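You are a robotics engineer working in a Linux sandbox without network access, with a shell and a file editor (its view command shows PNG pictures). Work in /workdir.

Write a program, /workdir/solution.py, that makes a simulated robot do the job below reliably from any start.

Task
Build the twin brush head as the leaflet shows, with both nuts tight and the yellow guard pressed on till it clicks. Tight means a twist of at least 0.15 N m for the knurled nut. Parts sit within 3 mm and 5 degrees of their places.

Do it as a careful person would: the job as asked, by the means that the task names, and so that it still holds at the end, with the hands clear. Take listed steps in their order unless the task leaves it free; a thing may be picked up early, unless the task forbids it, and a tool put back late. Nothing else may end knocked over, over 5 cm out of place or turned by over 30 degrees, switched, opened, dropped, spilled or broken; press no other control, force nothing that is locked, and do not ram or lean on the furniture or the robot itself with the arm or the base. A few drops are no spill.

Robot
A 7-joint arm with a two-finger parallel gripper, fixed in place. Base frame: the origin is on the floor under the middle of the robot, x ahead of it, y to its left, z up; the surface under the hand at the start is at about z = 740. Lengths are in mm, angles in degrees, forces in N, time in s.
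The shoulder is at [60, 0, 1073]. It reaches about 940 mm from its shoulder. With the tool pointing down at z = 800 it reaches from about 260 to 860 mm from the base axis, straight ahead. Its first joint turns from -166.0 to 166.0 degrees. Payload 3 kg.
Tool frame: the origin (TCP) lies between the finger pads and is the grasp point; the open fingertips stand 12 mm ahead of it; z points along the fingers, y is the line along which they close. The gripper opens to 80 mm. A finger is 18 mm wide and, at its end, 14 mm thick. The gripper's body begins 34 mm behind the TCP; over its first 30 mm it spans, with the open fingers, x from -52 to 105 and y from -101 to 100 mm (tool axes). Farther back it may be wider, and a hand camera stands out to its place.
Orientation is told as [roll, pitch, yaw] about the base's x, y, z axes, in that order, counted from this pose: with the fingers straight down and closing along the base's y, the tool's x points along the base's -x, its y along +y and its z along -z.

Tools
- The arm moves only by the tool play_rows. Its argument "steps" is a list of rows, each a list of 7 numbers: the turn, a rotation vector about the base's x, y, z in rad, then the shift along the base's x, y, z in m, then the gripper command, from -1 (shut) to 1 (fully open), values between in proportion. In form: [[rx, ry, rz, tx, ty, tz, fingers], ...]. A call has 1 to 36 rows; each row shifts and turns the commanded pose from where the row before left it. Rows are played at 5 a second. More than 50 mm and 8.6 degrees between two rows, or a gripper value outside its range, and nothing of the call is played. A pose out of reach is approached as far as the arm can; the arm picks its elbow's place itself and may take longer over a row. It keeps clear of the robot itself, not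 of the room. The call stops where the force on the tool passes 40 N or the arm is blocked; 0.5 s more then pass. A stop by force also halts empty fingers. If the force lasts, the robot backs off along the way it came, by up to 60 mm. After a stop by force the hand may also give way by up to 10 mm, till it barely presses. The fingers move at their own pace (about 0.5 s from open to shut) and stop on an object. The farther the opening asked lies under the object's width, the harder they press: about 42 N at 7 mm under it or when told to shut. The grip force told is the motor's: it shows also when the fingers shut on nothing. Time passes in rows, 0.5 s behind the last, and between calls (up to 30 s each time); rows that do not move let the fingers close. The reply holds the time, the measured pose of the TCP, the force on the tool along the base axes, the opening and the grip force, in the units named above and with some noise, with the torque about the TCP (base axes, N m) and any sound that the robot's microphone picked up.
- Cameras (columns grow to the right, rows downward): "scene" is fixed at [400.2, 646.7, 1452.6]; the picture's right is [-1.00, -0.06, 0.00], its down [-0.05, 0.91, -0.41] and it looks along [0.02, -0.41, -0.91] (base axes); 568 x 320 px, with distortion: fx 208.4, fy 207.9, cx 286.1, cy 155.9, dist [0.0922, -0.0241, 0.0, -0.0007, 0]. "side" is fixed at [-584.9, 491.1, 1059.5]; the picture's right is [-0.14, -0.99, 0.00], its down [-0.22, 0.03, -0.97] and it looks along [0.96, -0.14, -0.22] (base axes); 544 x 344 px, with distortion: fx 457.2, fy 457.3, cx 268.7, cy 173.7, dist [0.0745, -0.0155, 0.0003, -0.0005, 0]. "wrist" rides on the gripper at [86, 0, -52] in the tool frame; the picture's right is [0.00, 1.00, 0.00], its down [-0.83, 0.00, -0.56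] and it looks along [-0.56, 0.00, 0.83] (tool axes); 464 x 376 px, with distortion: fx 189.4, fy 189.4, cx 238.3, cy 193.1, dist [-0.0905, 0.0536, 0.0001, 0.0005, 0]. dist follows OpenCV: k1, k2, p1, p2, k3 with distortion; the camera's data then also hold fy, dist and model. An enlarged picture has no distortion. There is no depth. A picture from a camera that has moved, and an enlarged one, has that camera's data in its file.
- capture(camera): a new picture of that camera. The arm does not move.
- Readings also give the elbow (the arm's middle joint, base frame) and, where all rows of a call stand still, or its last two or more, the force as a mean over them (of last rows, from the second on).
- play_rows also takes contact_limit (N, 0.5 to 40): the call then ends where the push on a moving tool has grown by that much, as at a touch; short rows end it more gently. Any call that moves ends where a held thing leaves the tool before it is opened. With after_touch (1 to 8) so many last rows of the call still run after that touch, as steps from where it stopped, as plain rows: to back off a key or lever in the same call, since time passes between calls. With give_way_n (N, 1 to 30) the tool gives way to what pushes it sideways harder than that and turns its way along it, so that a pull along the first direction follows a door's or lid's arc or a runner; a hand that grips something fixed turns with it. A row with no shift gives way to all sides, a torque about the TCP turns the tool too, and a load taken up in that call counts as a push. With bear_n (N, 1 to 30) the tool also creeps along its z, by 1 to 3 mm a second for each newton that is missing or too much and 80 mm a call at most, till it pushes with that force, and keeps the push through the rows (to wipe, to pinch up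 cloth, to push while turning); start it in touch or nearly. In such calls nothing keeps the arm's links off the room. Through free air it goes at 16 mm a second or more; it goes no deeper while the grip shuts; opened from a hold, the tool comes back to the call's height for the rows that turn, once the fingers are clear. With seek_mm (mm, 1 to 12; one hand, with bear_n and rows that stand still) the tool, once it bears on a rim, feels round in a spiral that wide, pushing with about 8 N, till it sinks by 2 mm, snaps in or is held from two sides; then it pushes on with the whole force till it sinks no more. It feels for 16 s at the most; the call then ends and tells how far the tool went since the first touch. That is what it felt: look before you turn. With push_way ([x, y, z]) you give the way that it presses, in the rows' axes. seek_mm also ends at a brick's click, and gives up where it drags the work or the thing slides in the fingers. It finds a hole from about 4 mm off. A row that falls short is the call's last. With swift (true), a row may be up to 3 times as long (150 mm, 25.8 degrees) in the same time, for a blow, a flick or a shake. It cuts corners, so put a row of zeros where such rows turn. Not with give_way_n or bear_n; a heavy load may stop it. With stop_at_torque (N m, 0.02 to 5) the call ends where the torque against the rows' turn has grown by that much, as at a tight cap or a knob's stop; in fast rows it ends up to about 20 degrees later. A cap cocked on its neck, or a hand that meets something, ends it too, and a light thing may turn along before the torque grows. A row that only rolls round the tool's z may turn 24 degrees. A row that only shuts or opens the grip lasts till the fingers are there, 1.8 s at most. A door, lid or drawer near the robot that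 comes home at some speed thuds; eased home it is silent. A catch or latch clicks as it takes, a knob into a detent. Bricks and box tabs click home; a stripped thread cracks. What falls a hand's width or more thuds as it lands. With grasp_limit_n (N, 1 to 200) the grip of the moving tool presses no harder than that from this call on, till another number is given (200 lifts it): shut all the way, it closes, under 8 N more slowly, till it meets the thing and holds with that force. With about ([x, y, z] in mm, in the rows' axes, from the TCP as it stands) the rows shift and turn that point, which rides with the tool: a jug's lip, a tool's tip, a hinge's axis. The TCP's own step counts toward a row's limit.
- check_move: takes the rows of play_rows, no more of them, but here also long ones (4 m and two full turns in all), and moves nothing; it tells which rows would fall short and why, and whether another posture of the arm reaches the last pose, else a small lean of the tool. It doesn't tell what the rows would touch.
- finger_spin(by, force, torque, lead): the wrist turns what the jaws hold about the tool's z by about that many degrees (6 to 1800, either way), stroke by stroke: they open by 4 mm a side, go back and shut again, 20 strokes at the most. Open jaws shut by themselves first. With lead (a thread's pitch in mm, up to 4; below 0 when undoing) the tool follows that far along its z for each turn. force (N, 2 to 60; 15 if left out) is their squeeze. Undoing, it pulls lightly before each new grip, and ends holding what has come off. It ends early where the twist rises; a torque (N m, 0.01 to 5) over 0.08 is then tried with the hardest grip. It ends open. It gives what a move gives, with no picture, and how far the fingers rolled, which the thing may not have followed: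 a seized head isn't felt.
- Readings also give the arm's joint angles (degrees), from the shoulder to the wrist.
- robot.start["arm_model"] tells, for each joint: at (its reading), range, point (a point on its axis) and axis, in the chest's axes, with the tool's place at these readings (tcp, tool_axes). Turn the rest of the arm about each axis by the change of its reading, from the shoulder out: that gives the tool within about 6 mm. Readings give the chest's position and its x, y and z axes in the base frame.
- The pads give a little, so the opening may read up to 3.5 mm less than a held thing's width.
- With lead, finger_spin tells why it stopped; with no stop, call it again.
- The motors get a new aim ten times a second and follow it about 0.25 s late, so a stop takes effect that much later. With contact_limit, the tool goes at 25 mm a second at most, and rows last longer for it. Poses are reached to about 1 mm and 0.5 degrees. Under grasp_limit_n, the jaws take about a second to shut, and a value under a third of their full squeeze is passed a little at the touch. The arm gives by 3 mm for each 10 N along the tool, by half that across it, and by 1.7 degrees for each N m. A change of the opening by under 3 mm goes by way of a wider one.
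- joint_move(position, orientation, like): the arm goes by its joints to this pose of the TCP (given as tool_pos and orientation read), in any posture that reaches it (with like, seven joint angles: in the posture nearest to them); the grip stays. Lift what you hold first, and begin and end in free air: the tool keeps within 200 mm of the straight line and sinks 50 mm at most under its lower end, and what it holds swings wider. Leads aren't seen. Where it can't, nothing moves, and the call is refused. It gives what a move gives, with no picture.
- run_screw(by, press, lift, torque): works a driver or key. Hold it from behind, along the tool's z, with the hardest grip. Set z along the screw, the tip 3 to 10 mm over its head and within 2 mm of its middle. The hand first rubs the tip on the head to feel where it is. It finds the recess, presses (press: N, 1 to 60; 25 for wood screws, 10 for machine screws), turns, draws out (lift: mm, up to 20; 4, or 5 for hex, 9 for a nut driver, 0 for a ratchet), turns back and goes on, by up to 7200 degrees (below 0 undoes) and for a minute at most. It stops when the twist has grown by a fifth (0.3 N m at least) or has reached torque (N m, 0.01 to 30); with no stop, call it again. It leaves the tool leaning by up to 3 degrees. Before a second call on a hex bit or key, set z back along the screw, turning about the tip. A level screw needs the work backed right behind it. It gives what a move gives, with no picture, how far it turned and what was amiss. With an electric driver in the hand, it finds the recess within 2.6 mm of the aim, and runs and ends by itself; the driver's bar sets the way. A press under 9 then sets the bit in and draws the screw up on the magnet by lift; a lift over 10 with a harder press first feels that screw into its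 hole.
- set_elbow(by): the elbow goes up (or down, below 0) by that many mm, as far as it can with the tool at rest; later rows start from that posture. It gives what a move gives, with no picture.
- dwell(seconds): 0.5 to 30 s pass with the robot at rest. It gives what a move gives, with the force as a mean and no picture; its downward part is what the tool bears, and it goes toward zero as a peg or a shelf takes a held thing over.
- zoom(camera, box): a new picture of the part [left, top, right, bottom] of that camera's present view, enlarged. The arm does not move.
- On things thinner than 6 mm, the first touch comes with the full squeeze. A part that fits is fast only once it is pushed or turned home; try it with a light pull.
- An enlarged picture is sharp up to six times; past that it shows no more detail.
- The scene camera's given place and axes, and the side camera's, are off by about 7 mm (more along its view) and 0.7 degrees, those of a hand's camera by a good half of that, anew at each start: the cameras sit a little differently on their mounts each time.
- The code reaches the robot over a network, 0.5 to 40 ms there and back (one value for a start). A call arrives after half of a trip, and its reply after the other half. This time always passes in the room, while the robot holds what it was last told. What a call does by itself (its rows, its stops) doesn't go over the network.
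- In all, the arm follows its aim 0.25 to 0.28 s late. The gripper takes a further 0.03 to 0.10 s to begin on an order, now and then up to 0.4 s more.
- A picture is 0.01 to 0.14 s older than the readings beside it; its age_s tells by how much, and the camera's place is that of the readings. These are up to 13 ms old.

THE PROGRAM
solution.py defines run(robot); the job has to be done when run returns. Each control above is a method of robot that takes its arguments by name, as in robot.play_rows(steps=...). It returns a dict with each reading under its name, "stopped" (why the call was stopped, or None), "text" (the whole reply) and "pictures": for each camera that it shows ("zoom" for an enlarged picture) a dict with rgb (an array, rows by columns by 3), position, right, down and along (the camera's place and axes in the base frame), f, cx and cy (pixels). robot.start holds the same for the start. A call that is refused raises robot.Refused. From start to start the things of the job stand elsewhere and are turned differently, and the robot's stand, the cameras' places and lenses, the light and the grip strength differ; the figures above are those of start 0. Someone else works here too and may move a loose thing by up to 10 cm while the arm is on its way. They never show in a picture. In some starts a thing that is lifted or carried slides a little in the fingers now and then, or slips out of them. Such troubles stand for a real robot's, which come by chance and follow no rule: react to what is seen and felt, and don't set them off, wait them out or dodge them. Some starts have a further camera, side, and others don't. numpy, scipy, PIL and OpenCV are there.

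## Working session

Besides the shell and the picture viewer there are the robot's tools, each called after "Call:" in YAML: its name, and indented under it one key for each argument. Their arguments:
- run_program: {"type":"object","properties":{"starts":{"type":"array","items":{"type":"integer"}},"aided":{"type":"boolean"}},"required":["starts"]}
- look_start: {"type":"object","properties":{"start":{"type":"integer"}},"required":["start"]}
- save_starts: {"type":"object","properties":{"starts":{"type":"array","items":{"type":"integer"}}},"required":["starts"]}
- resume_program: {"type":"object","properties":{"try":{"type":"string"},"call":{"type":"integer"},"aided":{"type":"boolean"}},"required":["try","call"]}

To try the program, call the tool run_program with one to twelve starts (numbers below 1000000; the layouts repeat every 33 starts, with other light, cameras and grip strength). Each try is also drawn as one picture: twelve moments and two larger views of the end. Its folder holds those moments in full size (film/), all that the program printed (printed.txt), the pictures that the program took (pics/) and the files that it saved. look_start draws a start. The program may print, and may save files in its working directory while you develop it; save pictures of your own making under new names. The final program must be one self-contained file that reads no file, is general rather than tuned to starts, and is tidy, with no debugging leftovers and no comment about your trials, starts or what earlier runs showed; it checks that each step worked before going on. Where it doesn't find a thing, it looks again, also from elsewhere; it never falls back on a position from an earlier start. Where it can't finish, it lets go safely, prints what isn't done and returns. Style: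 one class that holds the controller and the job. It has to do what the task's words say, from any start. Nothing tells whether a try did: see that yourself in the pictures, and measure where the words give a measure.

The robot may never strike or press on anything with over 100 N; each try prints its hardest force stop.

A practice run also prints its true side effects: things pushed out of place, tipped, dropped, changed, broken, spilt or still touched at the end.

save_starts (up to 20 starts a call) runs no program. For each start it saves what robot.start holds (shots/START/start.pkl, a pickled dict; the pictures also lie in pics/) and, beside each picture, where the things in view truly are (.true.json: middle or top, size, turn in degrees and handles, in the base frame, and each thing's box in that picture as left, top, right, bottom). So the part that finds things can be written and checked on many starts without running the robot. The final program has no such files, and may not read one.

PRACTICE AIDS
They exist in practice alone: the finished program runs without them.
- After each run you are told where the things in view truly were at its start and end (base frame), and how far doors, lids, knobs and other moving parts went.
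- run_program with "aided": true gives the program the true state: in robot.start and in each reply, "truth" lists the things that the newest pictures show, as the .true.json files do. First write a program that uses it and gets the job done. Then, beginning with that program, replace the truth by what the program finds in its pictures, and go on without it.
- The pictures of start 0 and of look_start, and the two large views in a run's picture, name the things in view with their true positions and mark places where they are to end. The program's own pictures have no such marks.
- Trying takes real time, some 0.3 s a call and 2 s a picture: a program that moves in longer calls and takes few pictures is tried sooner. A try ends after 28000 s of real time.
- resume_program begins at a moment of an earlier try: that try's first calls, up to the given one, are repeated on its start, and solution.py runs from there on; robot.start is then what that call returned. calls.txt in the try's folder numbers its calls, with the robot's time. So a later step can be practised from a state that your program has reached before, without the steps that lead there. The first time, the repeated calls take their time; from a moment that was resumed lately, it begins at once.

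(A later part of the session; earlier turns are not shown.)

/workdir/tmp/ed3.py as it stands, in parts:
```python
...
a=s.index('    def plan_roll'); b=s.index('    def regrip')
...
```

```bash
cd /workdir && cat src/h_pick.py; sed -n 1,185p src/j_fit.py
```

```text
    # ------------------------------------------------------------------ picking up

    def set_opening(self, opening):
        self.grip = float(np.clip(opening / 40 - 1, -1, 1))
        self.play([[0, 0, 0, 0, 0, 0, self.grip]] * 2)

    def gripping(self, width=None):
        width = width or self.held.width
        return max(width - 6, 0.8) < self.reading["finger_gap"] < width + 2.5

    def inspect(self, part):
        """Hovers over a part of the stock and corrects its pose. Gives a wide view, or None if the part is gone."""
        bearing = self.bearing(part.pose)
        spot = SHOULDER + np.clip(self.radius(part.pose) + 20, 340, 760) * self.heading(bearing)
        self.travel([*spot[:2], self.bench_z + CARRY_Z + 35], bearing, rest=3)
        view = self.enlarged()
        if part.kind == "guard":
            part.pose, score = self.guard_pose([view], part.pose, 14)
            return view if score > 0.8 else None
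        points = self.grid(part.pose, 50, CELL, 0)
        score = self.likeness(view, part.kind, points) * (np.linalg.norm(points[..., :2] - part.pose[:2], axis=2) < 10)
        if score.max() < 0.1:
            return None
        part.pose[:2] = points[np.unravel_index(score.argmax(), score.shape)][:2]
        return view

    def grasp_point(self, part, along):
        return self.placed(part.pose, [along, PLATE_Y * (part.kind == "guard"), PARTS[part.kind].hold])

    def yaw_allowed(self, yaw, point):
        return YAW_RANGE[0] <= self.nearest_yaw(yaw - self.bearing(point), 50) <= YAW_RANGE[1]

    def plan_grasp(self, part, view):
        """The yaw of the upright hand, and the place along the guard, that keep it clearest; None if there is no room."""
        opening, bearing = PARTS[part.kind].width + 16, self.bearing(part.pose)
        solids, litter = self.around(self.solids(), part.pose, 200), self.around(self.litter, part.pose, 200)
        above = self.grid(part.pose, 140, 3, 50)
        yellow = above[self.sample(view, self.deep_yellow(view), above) > 0.5]
        pads = np.array([[x, side * (opening / 2 + y), 10]
                         for x in range(-12, 13, 4) for y in range(-2, 19, 4) for side in (-1, 1)])
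        bare, plans = self.bare(view), []
        if part.kind == "guard":
            options = [(self.nearest_yaw(part.pose[2] + half, bearing + 50), GUARD_GRIP_X, half == 0) for half in (0, 180)]
        else:
            options = [(bearing + turn, 0.0, abs(turn - 45) / 1000) for turn in np.arange(YAW_RANGE[0], YAW_RANGE[1] + 1, 5)]
        for yaw, along, cost in options:
            point = self.grasp_point(part, along)
            axes = self.leaning(point, yaw)
            gap = self.clearance(solids, point, axes, opening)
            if gap > 3 and self.yaw_allowed(yaw, point) and abs(self.lean_needed(point)) <= 6:
                cost += 2 * self.ramp(gap, 20, 0) ** 2 + self.ramp(self.clearance(litter, point, axes, opening), 10, 0)
                if part.kind != "guard":
                    cost += (5 * np.nan_to_num(1 - self.sample(view, bare, (point + pads @ axes.T)[None])).mean()
                             + 0.3 * self.ramp(self.clearance(yellow, point, axes, opening), 10, 0)
                             + (axes[2, 1] / 0.15) ** 2)
                plans.append((cost, yaw, along))
        return min(plans)[1:] if plans else None

    def grasp(self, part, yaw, along):
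        """Takes a part that stands on the bench; False, with the hand back up, if that fails."""
        size, point = PARTS[part.kind], self.grasp_point(part, along)
        self.grip = (size.width + 16) / 40 - 1
        self.travel([*point[:2], self.safe_height()], yaw)
        upright = self.turn("z", part.pose[2] if part.kind == "guard" else yaw)
        face = (self.follow([(point + [0, 0, 55], self.leaning(point, yaw))], step=25, rest=3)
                and self.measure(part.kind, self.placed(part.pose, [0, 0, size.height]), upright, 5))
        if face:
            part.pose = np.array([*face.middle[:2], self.yaw_of(face.axes)])
            if part.kind == "guard":
                yaw = self.nearest_yaw(part.pose[2], yaw, 180)
            point = self.grasp_point(part, along)
            axes = self.leaning(point, yaw)
            point[2] += 2 * abs(axes[2, 0]) + (size.width / 2 + 15) * abs(axes[2, 1])
        if not (face and self.follow([(point + [0, 0, 30], axes)], step=10)
                and self.follow([(point, axes)], step=4, rest=1, contact_limit=8)):
            self.awkward.append(part.pose[:2].copy())
            self.rise()
            return False
        self.set_opening(0)
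        spin = self.nearest_yaw(part.pose[2] - yaw, 0)
        offset = (face.middle - self.pos) @ self.axes
        offset[1] = -PLATE_Y * np.cos(np.radians(spin)) * (part.kind == "guard")
        self.held = SimpleNamespace(kind=part.kind, width=size.width, depth=size.hold + 3, offset=offset, spin=spin,
                                    axes=self.attitude(0, np.degrees(np.arcsin(self.axes[2, 0]))).T)
        if self.gripping():
            self.rise()
        if not self.gripping():
            self.let_go()
        return self.held is not None

    def take(self, kind):
        """One try at lifting a part of a kind from the stock."""
        part = min((part for part in self.stock if part.kind == kind), default=None,
                   key=lambda part: np.linalg.norm(part.pose[:2] - self.kit[:2]))
        if part is None:
            return False
        self.strike_off(part)
        view = self.inspect(part)
        if view is None:
            return False
        plan = self.plan_grasp(part, view)
        if plan is None:
            self.relocate(part)
        return plan is not None and self.grasp(part, *plan)

    # ------------------------------------------------------------------ the part in the hand

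    def face_in_hand(self):
        return self.pos + self.axes @ self.held.offset

    def foot_height(self):
        return self.face_in_hand()[2] - PARTS[self.held.kind].height - self.bench_z

    def tilt_in_hand(self):
        return np.degrees(np.arccos(min(-self.held.axes[2, 2], 1)))

    def check_hold(self):
        """Measures how the part sits in the hand; False if it is not seen there."""
        held = self.held
        guess = self.axes @ held.axes @ self.turn("z", 180 * round(held.spin / 180))
        face = self.gripping() and self.measure(held.kind, self.face_in_hand(), guess, 8, (3, 1, 5))
        if face:
            turned = self.axes.T @ face.axes
            held.offset = (face.middle - self.pos) @ self.axes
            held.spin = np.degrees(np.arctan2(turned[1, 0], turned[1, 1]))
            held.axes = turned @ self.turn("z", -held.spin)
        return bool(face)

    def aim(self, foot, yaw):
        """The tool's pose, at a yaw, that stands the held part upright on a point."""
        axes = self.turn("z", yaw) @ self.held.axes.T
        return foot + [0, 0, PARTS[self.held.kind].height] - axes @ self.held.offset, axes

    def carry(self, point, yaw):
        """Brings the tool over a point, at the carrying height; False if the part is lost on the way."""
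        self.travel([*point[:2], self.safe_height()], self.nearest_yaw(yaw, self.bearing(point) + 50))
        return self.gripping()

    def let_go(self):
        self.set_opening(self.held.width + (5 if self.held.kind == "guard" else 8))
        self.held = None
        self.rise(rest=3)

    # ------------------------------------------------------------------ fitting

    def places(self):
        """The job in the leaflet's order.

        Each place has the part's yaw in the kit and these heights: the tip of the spindle or pin, the rim that the
        bore must pass, the part's foot when it is seated, and the lowest TCP at which the hand clears the rest.
        """
        def place(name, kind, xy, spin, tip, rim, seat, floor):
            return SimpleNamespace(name=name, kind=kind, xy=np.array(xy), spin=spin, tip=tip, rim=rim, seat=seat, floor=floor)

        sides = ("left", "right")
        return ([place(f"the {kind} of layer {level + 1} on the {side}", kind, xy, 180,
                       STUD_Z, HEX_Z, WASHER_Z + level * WHEEL.height, 109)
                 for level, pair in enumerate(LAYERS) for kind, xy, side in zip(pair, SPINDLES, sides)]
                + [place(f"the {side} nut", "nut", xy, 180, STUD_Z, STUD_Z, STACK_Z, 145)
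                   for xy, side in zip(SPINDLES, sides)]
                + [place(f"the {side} roller", "roller", xy, 90, ROLLER_PIN_Z, ROLLER_PIN_Z, DECK_Z, 103)
                   for xy, side in zip(ROLLER_PINS, sides)]
                + [place("the guard", "guard", GUARD_PINS.mean(0), 0, GUARD_PIN_Z, GUARD_PIN_Z, DECK_Z, 128)])

    def fitting_yaw(self, place):
        return self.kit[2] + place.spin - self.held.spin

    def handy(self, place):
        """Whether the part is held so that it can be fitted."""
        aside = (self.held.axes @ self.turn("z", self.held.spin)).T @ -self.held.offset
        wanted = GUARD_GRIP_X if place.kind == "guard" else 0
        return (self.tilt_in_hand() < 7 and abs(aside[0] - wanted) < 6
                and self.yaw_allowed(self.fitting_yaw(place), self.kit))

    def over_place(self, place, height, nudge=(0, 0, 0)):
        """The tool's pose that holds the part's foot at a height over its place, nudged along tool x, y and in yaw."""
        yaw = self.fitting_yaw(place) + nudge[2]
        point, axes = self.aim(self.placed(self.kit, [*place.xy, height]) + self.attitude(yaw) @ [*nudge[:2], 0], yaw)
        point[2] = max(point[2], self.bench_z + place.floor)
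        return point, axes

    def thread_on(self, place):
        """Lowers the held part past the rim of its spindle or pins, feeling for it if need be."""
        hexagon, limit = PARTS[place.kind].hexagon, 8 if place.kind == "nut" else 16
        depth = {"nut": place.rim - 5, "guard": place.seat - 2}.get(place.kind, place.seat + 1)
        for x, y, turn in ((0, 0, 0), (0, 0, 0), (1.5, 0, 0), (-1.5, 0, 0), (0, 1.3, 6), (0, -1.3, -6),
                           (3, 0, 0), (-3, 0, 0), (0, 0, 15), (0, 0, -15), (0, 0, 30)):
            nudge = (x, y, turn * hexagon)
            self.follow([self.over_place(place, place.tip + 7, nudge)], step=30, rest=3)
            if not (self.check_hold() and self.handy(place)):
                return False
            self.follow([self.over_place(place, place.tip + 4, nudge)], rest=1)
            if self.follow([self.over_place(place, place.rim + 2, nudge)], step=3, rest=1, contact_limit=limit):
                self.follow([self.over_place(place, place.rim - 5, nudge)], step=1.3, contact_limit=limit)
            if not self.gripping():
                return False
            if self.foot_height() < place.rim - 2.4:
                if place.kind != "nut":
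                    self.follow([self.over_place(place, depth)], step=1.5 if place.kind == "guard" else 5,
                                contact_limit=limit)
                return True
            self.shift([0, 0, place.tip + 7 - self.foot_height()], step=10)
        return False

    def seated(self, place, yaw):
        """The part's face, if the camera, from over the place, sees it where it belongs."""
        middle = self.placed(self.kit, [*place.xy, place.seat + PARTS[place.kind].height])
        point = np.array([*middle[:2], self.safe_height()])
        yaw = self.nearest_yaw(yaw, self.bearing(point) + 50)
        if np.linalg.norm(self.pos - point) > 15 or abs(yaw - self.yaw) > 5:
            self.travel(point, yaw, rest=3)
        face = self.measure(place.kind, middle, self.turn("z", self.kit[2]), 3, share=0.38)
        if not face or np.linalg.norm(face.middle - middle) > 2.2:
            return None
        if "wheel" in place.kind:
            bristles = np.stack([middle + self.ring(radius, -1) for radius in (15, 19, 23)])
            there = np.nan_to_num(self.sample(face.view, self.paint(face.view, place.kind), bristles)).mean() > 0.65
        else:
            there = np.mean(np.split(face.seen, 2)[0] if place.kind == "collar" else face.seen) > 0.5
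        return face if there else None

    def plan_roll(self, place, used):
        """The tool's place, yaw and pitch that lay the side of one open finger on a seated part's rim, or None.

        A push toward a flat is best, since one toward a corner wedges the bore on the spindle.
        """
        middle, radius = self.placed(self.kit, [*place.xy, place.seat + 10]), PARTS[place.kind].width / 2
        obstacles, plans = self.around(np.vstack([self.solids(), self.litter]), middle, 250), []
        for turn, pitch, side in product(range(0, 360, 15), (-8, -16, -24), (-1, 1)):
            yaw = self.nearest_yaw(self.kit[2] + turn, self.bearing(middle) + 50)
            axes = self.attitude(yaw, pitch)
            point = middle - radius * self.heading(yaw) - axes @ [FINGER[0, 0], side * 47, FINGER[0, 4]]
            arm = self.arm_for(point, axes)
            if arm is not None and self.arm_for(np.r_[point[:2], self.safe_height() + 20], axes) is not None:
                gap = min(self.clearance(obstacles, point - back * self.heading(yaw), axes, 80, arm) for back in (0, 5))
                if gap > 2:
                    cost = abs(self.nearest_yaw(turn, 0, 60)) / 6 + 4 * used.count(yaw) - min(gap, 10) - pitch / 20
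                    plans.append((cost, point, yaw, pitch))
        return min(plans, key=lambda plan: plan[0])[1:] if plans else None

    def roll(self, arc, point, yaw, pitch):
        """Strokes a seated part's rim along an arc, anticlockwise above 0, which turns it within the play of its bore."""
        inward, axes, self.grip = self.heading(yaw), self.attitude(yaw, pitch), 1.0
        beside, stroke = point - 5 * inward, arc * self.heading(yaw - 90)
        self.travel([*beside[:2], self.safe_height() + 20], yaw, pitch, rest=2)
        if self.follow([(beside, axes)], step=4, rest=2, contact_limit=6):
            if not self.follow([(point + 4 * inward, axes)], step=0.3, contact_limit=2.5):
                self.follow([(self.pos, axes)] * 3 + [(self.pos + stroke, axes)], step=0.5, rest=2,
                            bear_n=3, push_way=inward.tolist())
            self.shift((beside - self.pos) @ inward * inward, step=2, rest=1)
        self.rise(20)

    def true_up(self, place):
        """Checks that the flats of a hex bore lie along those of its spindle; turns the part if two looks say not."""
        used, before, askew = [], np.inf, 0.0
        for yaw in [self.yaw, *(self.kit[2] + turn for turn in (120, 150, 90))] * 3:
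            face = self.seated(place, yaw)
            twist = self.nearest_yaw(self.yaw_of(face.axes) - self.kit[2], 0, 60) if face else np.inf
            if abs(twist) > HEX_PLAY or np.split(face.seen, 2)[1].mean() < 0.45:
                continue
            if abs(twist) < 3:
                return
            if abs(twist - before) < 2.5:
                askew = (twist + before) / 2
                plan = self.plan_roll(place, used) if len(used) < 4 else None
                if plan is None:
                    break
                used.append(plan[1])
                self.roll(-np.radians(askew) * PARTS[place.kind].width / 2, *plan)
            before = twist
        if abs(askew) > 5:
            print(f"Not done: turning {place.name} square to its spindle.")

    def regrip(self, place, height):
        """Opens the jaws, sets the hand upright on a stud's axis with some turn in reserve, and shuts; True on a nut."""
        self.set_opening(NUT_OPENING)
        yaw = max(self.yaw, min(self.yaw + 60, self.bearing(self.pos) - 40))
        self.follow([(self.placed(self.kit, [*place.xy, height]), self.attitude(yaw))], step=2, rest=2)
        self.set_opening(0)
        return self.gripping(PARTS["nut"].width)

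    def resists(self):
        """Whether the nut between the jaws stands a twist that counts as tight."""
        rows = [[0, 0, -np.radians(6), 0, 0, 0, self.grip]] * 4
        tight = not self.play(rows, stop_at_torque=TIGHT) and "torque" in self.reading["stopped"]
        self.play(rows[:2])     # the hand springs back at a stop, and the last twist has to be a tightening one
        self.set_opening(NUT_OPENING)
        return tight

    def tighten(self, place):
        """Runs the nut that the hand holds on its stud down until it is tight."""
        askew = self.held and (np.linalg.norm(self.held.offset[:2]) > 1.2 or self.tilt_in_hand() > 1.5)
        if askew and not self.regrip(place, self.foot_height() + PARTS["nut"].hold):
            return False
        for _ in range(7):
            self.reading = self.robot.finger_spin(by=850, force=15, torque=NUT_TORQUE, lead=THREAD_PITCH)
            if not self.regrip(place, place.floor + 1):
                break
            if self.resists():
                return True
        return False

    def tighten_in_place(self, place):
        """Feels for a nut that has come to rest on its stud, and tightens it."""
        point = self.placed(self.kit, [*place.xy, place.floor + 1])
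        yaw = self.nearest_yaw(self.kit[2] + place.spin, self.bearing(point) + 50)
        self.set_opening(NUT_OPENING)
        self.travel([*point[:2], self.safe_height()], yaw, rest=3)
        tight = (self.follow([(point, self.attitude(yaw))], step=3, contact_limit=6)
                 and self.regrip(place, place.floor + 1) and self.tighten(place))
        self.set_opening(NUT_OPENING)
        self.rise(rest=3)
        return tight

    def clicked(self):
        return "snap" in self.sounds or "click" in self.sounds

    def press_home(self):
        """Presses the guard down until it is heard to click."""
        for force in (15, 22, 30):
            self.play([[0, 0, 0, 0, 0, 0, self.grip]] * 6, bear_n=force)
            if self.clicked():
                return True
        return False

    def put_on(self, place):
        """One try at fitting the part in the hand."""
```

```bash
cd /workdir && python3 - <<'E'
import numpy as np
def L(d):
    R=[l.split() for l in open(f'runs/{d}/calls.txt') if l[0].isdigit()]
    t=np.array([0]+[float(r[1]) for r in R]); return [(int(r[0]),float(r[1]),r[3],round(float(x),1)) for r,x in zip(R,np.diff(t))]
A,B=L('051_start882273'),L('052_start882273')
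n,m=len(A),len(B); C=np.zeros((n+1,m+1)); C[0]=np.arange(m+1); C[:,0]=np.arange(n+1)
c=lambda a,b:(5 if a[2]!=b[2] else abs(np.log((a[3]+.5)/(b[3]+.5))))
for i in range(n):
    for j in range(m): C[i+1,j+1]=min(C[i,j]+c(A[i],B[j]),C[i,j+1]+1,C[i+1,j]+1)
i,j,out=n,m,[]
while i and j:
    if abs(C[i,j]-C[i-1,j-1]-c(A[i-1],B[j-1]))<1e-9:
        if c(A[i-1],B[j-1])>0.2: out.append(('diff',A[i-1],B[j-1]))
        i-=1;j-=1
    elif abs(C[i,j]-C[i-1,j]-1)<1e-9: out.append(('onlyA',A[i-1])); i-=1
    else: out.append(('onlyB',B[j-1])); j-=1
for o in out[::-1]: print(o)
E
grep -n "^==\|^grasp\|stop t\|lifted" runs/052_start882273/dev.txt | cut -c1-150
```

```text
('diff', (51, 93.5, 'play_rows', 1.6), (51, 95.1, 'play_rows', 1.1))
('diff', (54, 99.0, 'play_rows', 0.8), (54, 100.8, 'play_rows', 1.1))
('diff', (137, 228.9, 'play_rows', 1.6), (137, 231.6, 'play_rows', 1.2))
('diff', (146, 241.5, 'play_rows', 1.3), (146, 244.9, 'play_rows', 1.9))
('diff', (157, 255.8, 'play_rows', 1.6), (157, 258.9, 'play_rows', 1.2))
('onlyB', (178, 286.4, 'play_rows', 1.3))
('onlyB', (179, 288.1, 'play_rows', 1.7))
('onlyB', (181, 289.4, 'zoom', 0.0))
('onlyB', (182, 290.6, 'play_rows', 1.2))
('onlyB', (184, 294.0, 'play_rows', 1.5))
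('onlyB', (185, 295.2, 'play_rows', 1.2))
('diff', (219, 338.1, 'play_rows', 3.3), (225, 348.1, 'play_rows', 2.5))
('diff', (220, 340.2, 'play_rows', 2.1), (226, 349.5, 'play_rows', 1.4))
('diff', (237, 365.1, 'play_rows', 1.1), (243, 374.8, 'play_rows', 1.7))
('diff', (387, 650.3, 'play_rows', 1.1), (393, 662.3, 'play_rows', 1.6))
('diff', (412, 838.6, 'finger_spin', 47.7), (418, 871.5, 'finger_spin', 68.5))
('diff', (413, 839.5, 'play_rows', 0.9), (419, 872.9, 'play_rows', 1.4))
('diff', (416, 842.5, 'play_rows', 0.7), (422, 876.3, 'play_rows', 1.0))
('diff', (453, 1071.9, 'play_rows', 1.5), (459, 1098.4, 'play_rows', 0.9))
('diff', (470, 1095.6, 'play_rows', 1.2), (476, 1123.1, 'play_rows', 1.6))
('diff', (484, 1113.3, 'play_rows', 3.0), (490, 1139.2, 'play_rows', 1.2))
('onlyA', (519, 1163.2, 'play_rows', 1.3))
('onlyA', (520, 1164.0, 'play_rows', 0.8))
5:  lifted t 99.7 kit [-310.4, 116.7, 185.0] o [0.2, -11.7, 23.7] F [0.4, 0.5, -0.4] gap 56.8 36.4 
12:== the steel wheel of layer 1 on the left
13:grasp steel wheel [365.4, 520.6, 0.0] r 604 turn -70 along 0.0 t 141.2
20:== the collar of layer 1 on the right
21:grasp collar [319.4, 356.6, 0.0] r 441 turn 35 along 0.0 t 171.0
28:== the collar of layer 2 on the left
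29:grasp collar [549.4, 228.6, 0.0] r 540 turn -5 along 0.0 t 196.7
36:== the steel wheel of layer 2 on the right
37:grasp steel wheel [249.4, 594.6, 0.0] r 624 turn 25 along 0.0 t 223.3
44:== the brass wheel of layer 3 on the left
45:grasp brass wheel [340.0, 680.4, -2.3] r 736 turn 45 along 0.0 t 250.2
52:== the collar of layer 3 on the right
53:grasp collar [425.4, 216.6, 0.0] r 425 turn 45 along 0.0 t 276.4
61:== the collar of layer 4 on the left
62:grasp collar [723.4, 414.6, 0.0] r 782 turn 20 along 0.0 t 309.3
69:== the brass wheel of layer 4 on the right
70:grasp brass wheel [153.4, 550.6, 0.0] r 558 turn 45 along 0.0 t 335.6
77:== the red wheel of layer 5 on the left
78:grasp red wheel [591.4, 490.6, 0.0] r 723 turn 185 along 0.0 t 361.8
85:== the collar of layer 5 on the right
88:  lifted t 416.2 kit [281.3, 113.1, 184.1] o [0.1, -6.1, 167.9] F [0.6, -0.7, 0.4] gap 22.6 36.0 
96:grasp collar [579.8, 150.2, -3.8] r 541 turn 45 along 0.0 t 477.7
103:== the collar of layer 6 on the left
104:grasp collar [633.4, 68.6, 0.0] r 577 turn 45 along 0.0 t 504.2
111:== the red wheel of layer 6 on the right
112:grasp red wheel [241.4, 434.6, 0.0] r 471 turn 45 along 0.0 t 529.1
119:== the left nut
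123:  lifted t 586.7 kit [425.7, -26.0, 184.7] o [0.0, 41.9, -71.8] F [-0.2, -0.1, -1.3] gap 22.9 35.4 
126:   stop t 604.0 kit [335.7, -179.1, 22.6] o [0.1, 42.0, 7.8] F [-0.4, 0.0, -0.1] gap 22.9 36.1 STOP r 7: F changed by as much as was asked; th
132:grasp nut [689.4, 212.6, 0.0] r 664 turn 100 along 0.0 t 651.9
135:   stop t 671.3 kit [-23.8, 0.2, 155.1] o [-0.3, 0.8, 135.0] F [-1.0, 1.8, 0.4] gap 23.0 35.3 STOP r 7: F changed by as much as was asked; th
147:   stop t 876.3 kit [-24.8, 0.4, 146.1] o [0.0, -0.1, 3.7] F [0.5, 0.6, -0.1] gap 23.0 36.1 STOP r 3: the torque grew by the amount asked; the com
153:== the right nut
154:grasp nut [593.8, 72.9, -4.1] r 539 turn 45 along 0.0 t 889.9
157:   stop t 907.5 kit [24.1, 0.1, 154.8] o [-0.1, 0.3, 135.1] F [1.8, 1.8, -1.2] gap 23.1 36.0 STOP r 6: F changed by as much as was asked; th
167:   stop t 1101.4 kit [24.1, -0.1, 145.8] o [0.0, -0.1, 14.2] F [-1.0, -0.1, 0.6] gap 23.3 35.7 STOP r 2: the torque grew by the amount asked; the 
173:== the left roller
174:grasp roller [471.4, 282.6, 0.0] r 499 turn 45 along 0.0 t 1114.2
180:== the right roller
181:grasp roller [711.4, 162.6, 0.0] r 671 turn 20 along 0.0 t 1138.0
187:== the guard
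188:grasp guard [646.4, 313.6, 140.0] r 665 turn -68 along -8.0 t 1160.8
```

```bash
cd /workdir && for d in 051_start882273 052_start882273 051_start122933 051_start72797; do echo $d; tail -14 runs/$d/calls.txt | awk '{if(p)printf "%s:%.1f:%s ",$1,$2-p,$4; p=$2} END{print ""}'; done; tail -12 runs/052_start882273/dev.txt | cut -c1-170; cat tmp/rk.py
```

```text
051_start882273
511:1.9:play_rows 512:0.0:zoom 513:1.2:play_rows 514:0.9:play_rows 515:1.8:play_rows 516:2.3:play_rows 517:1.7:play_rows 518:2.3:play_rows 519:1.3:play_rows 520:0.8:play_rows 521:1.3:play_rows 522:0.0:zoom 523:1.3:play_rows 
052_start882273
515:1.5:play_rows 516:4.9:play_rows 517:1.9:play_rows 518:0.0:zoom 519:1.3:play_rows 520:0.9:play_rows 521:1.6:play_rows 522:2.5:play_rows 523:1.7:play_rows 524:1.8:play_rows 525:1.3:play_rows 526:0.0:zoom 527:1.3:play_rows 
051_start122933
519:1.9:play_rows 520:0.0:zoom 521:1.3:play_rows 522:1.0:play_rows 523:1.7:play_rows 524:2.5:play_rows 525:1.7:play_rows 526:2.0:play_rows 527:1.3:play_rows 528:0.7:play_rows 529:1.4:play_rows 530:0.0:zoom 531:1.3:play_rows 
051_start72797
702:1.9:play_rows 703:0.0:zoom 704:1.3:play_rows 705:1.0:play_rows 706:1.7:play_rows 707:2.3:play_rows 708:1.8:play_rows 709:1.5:play_rows 710:1.4:play_rows 711:0.7:play_rows 712:1.3:play_rows 713:0.1:zoom 714:1.3:play_rows 
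  release t 1155.8 kit [16.9, -52.7, 102.7] o [0.0, -0.4, 45.0] F [-1.3, 0.9, -0.2] gap 21.4 36.2 
   foot 64.00 elbow J3 6.5
  fit#121 roller seat q0.83/0.96 d [-0.5, -0.2, -0.0] rot [-0.0, 0.0, 0.0] gap 30.0
== the guard
grasp guard [646.4, 313.6, 140.0] r 665 turn -68 along -8.0 t 1160.8
  fit#123 guard bench q0.73/0.83 d [0.2, -1.3, -0.1] rot [-0.0, -0.2, 0.6] gap 19.4
  fit#124 guard hand q0.50/0.77 d [-0.0, -1.0, -1.9] rot [-0.1, 0.9, 0.1] gap 2.7
## heard:snap
  release t 1185.8 kit [-8.7, 37.6, 135.6] o [-0.4, 0.5, 135.0] F [-5.0, -5.3, 12.8] gap 2.7 36.0 
   foot 38.09 elbow J3 15.3
  fit#125 guard seat q0.35/0.94 d [0.1, 0.4, -0.1] rot [0.0, -0.1, -0.1] gap 7.6
real 1300 {'play_rows': (394, 594), 'zoom': (126, 117), 'joint_move': (1, 1), 'finger_spin': (6, 474)}
def run(robot):
    robot.start['pictures']={c:robot.capture(camera=c)['pictures'][c] for c in('scene','wrist')}
    b=Dev(robot)
    try:
        b.find_housing(); b.calibrate(); b.take_stock(); print('missing',b.missing())
    except RuntimeError as e: print(e)
    finally: b.save()
```

```bash
cd /workdir && cmp solution.py tmp/final_048.py && echo same && wc solution.py && ls runs | tail -15
```

```text
same
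  1716  11791 100363 solution.py
051_start892128
051_start934013
051_start952583
052_start179303
052_start438338
052_start465084
052_start561869
052_start667101
052_start744886
052_start745726
052_start789430
052_start794030
052_start843224
052_start882273
052_start99442
```

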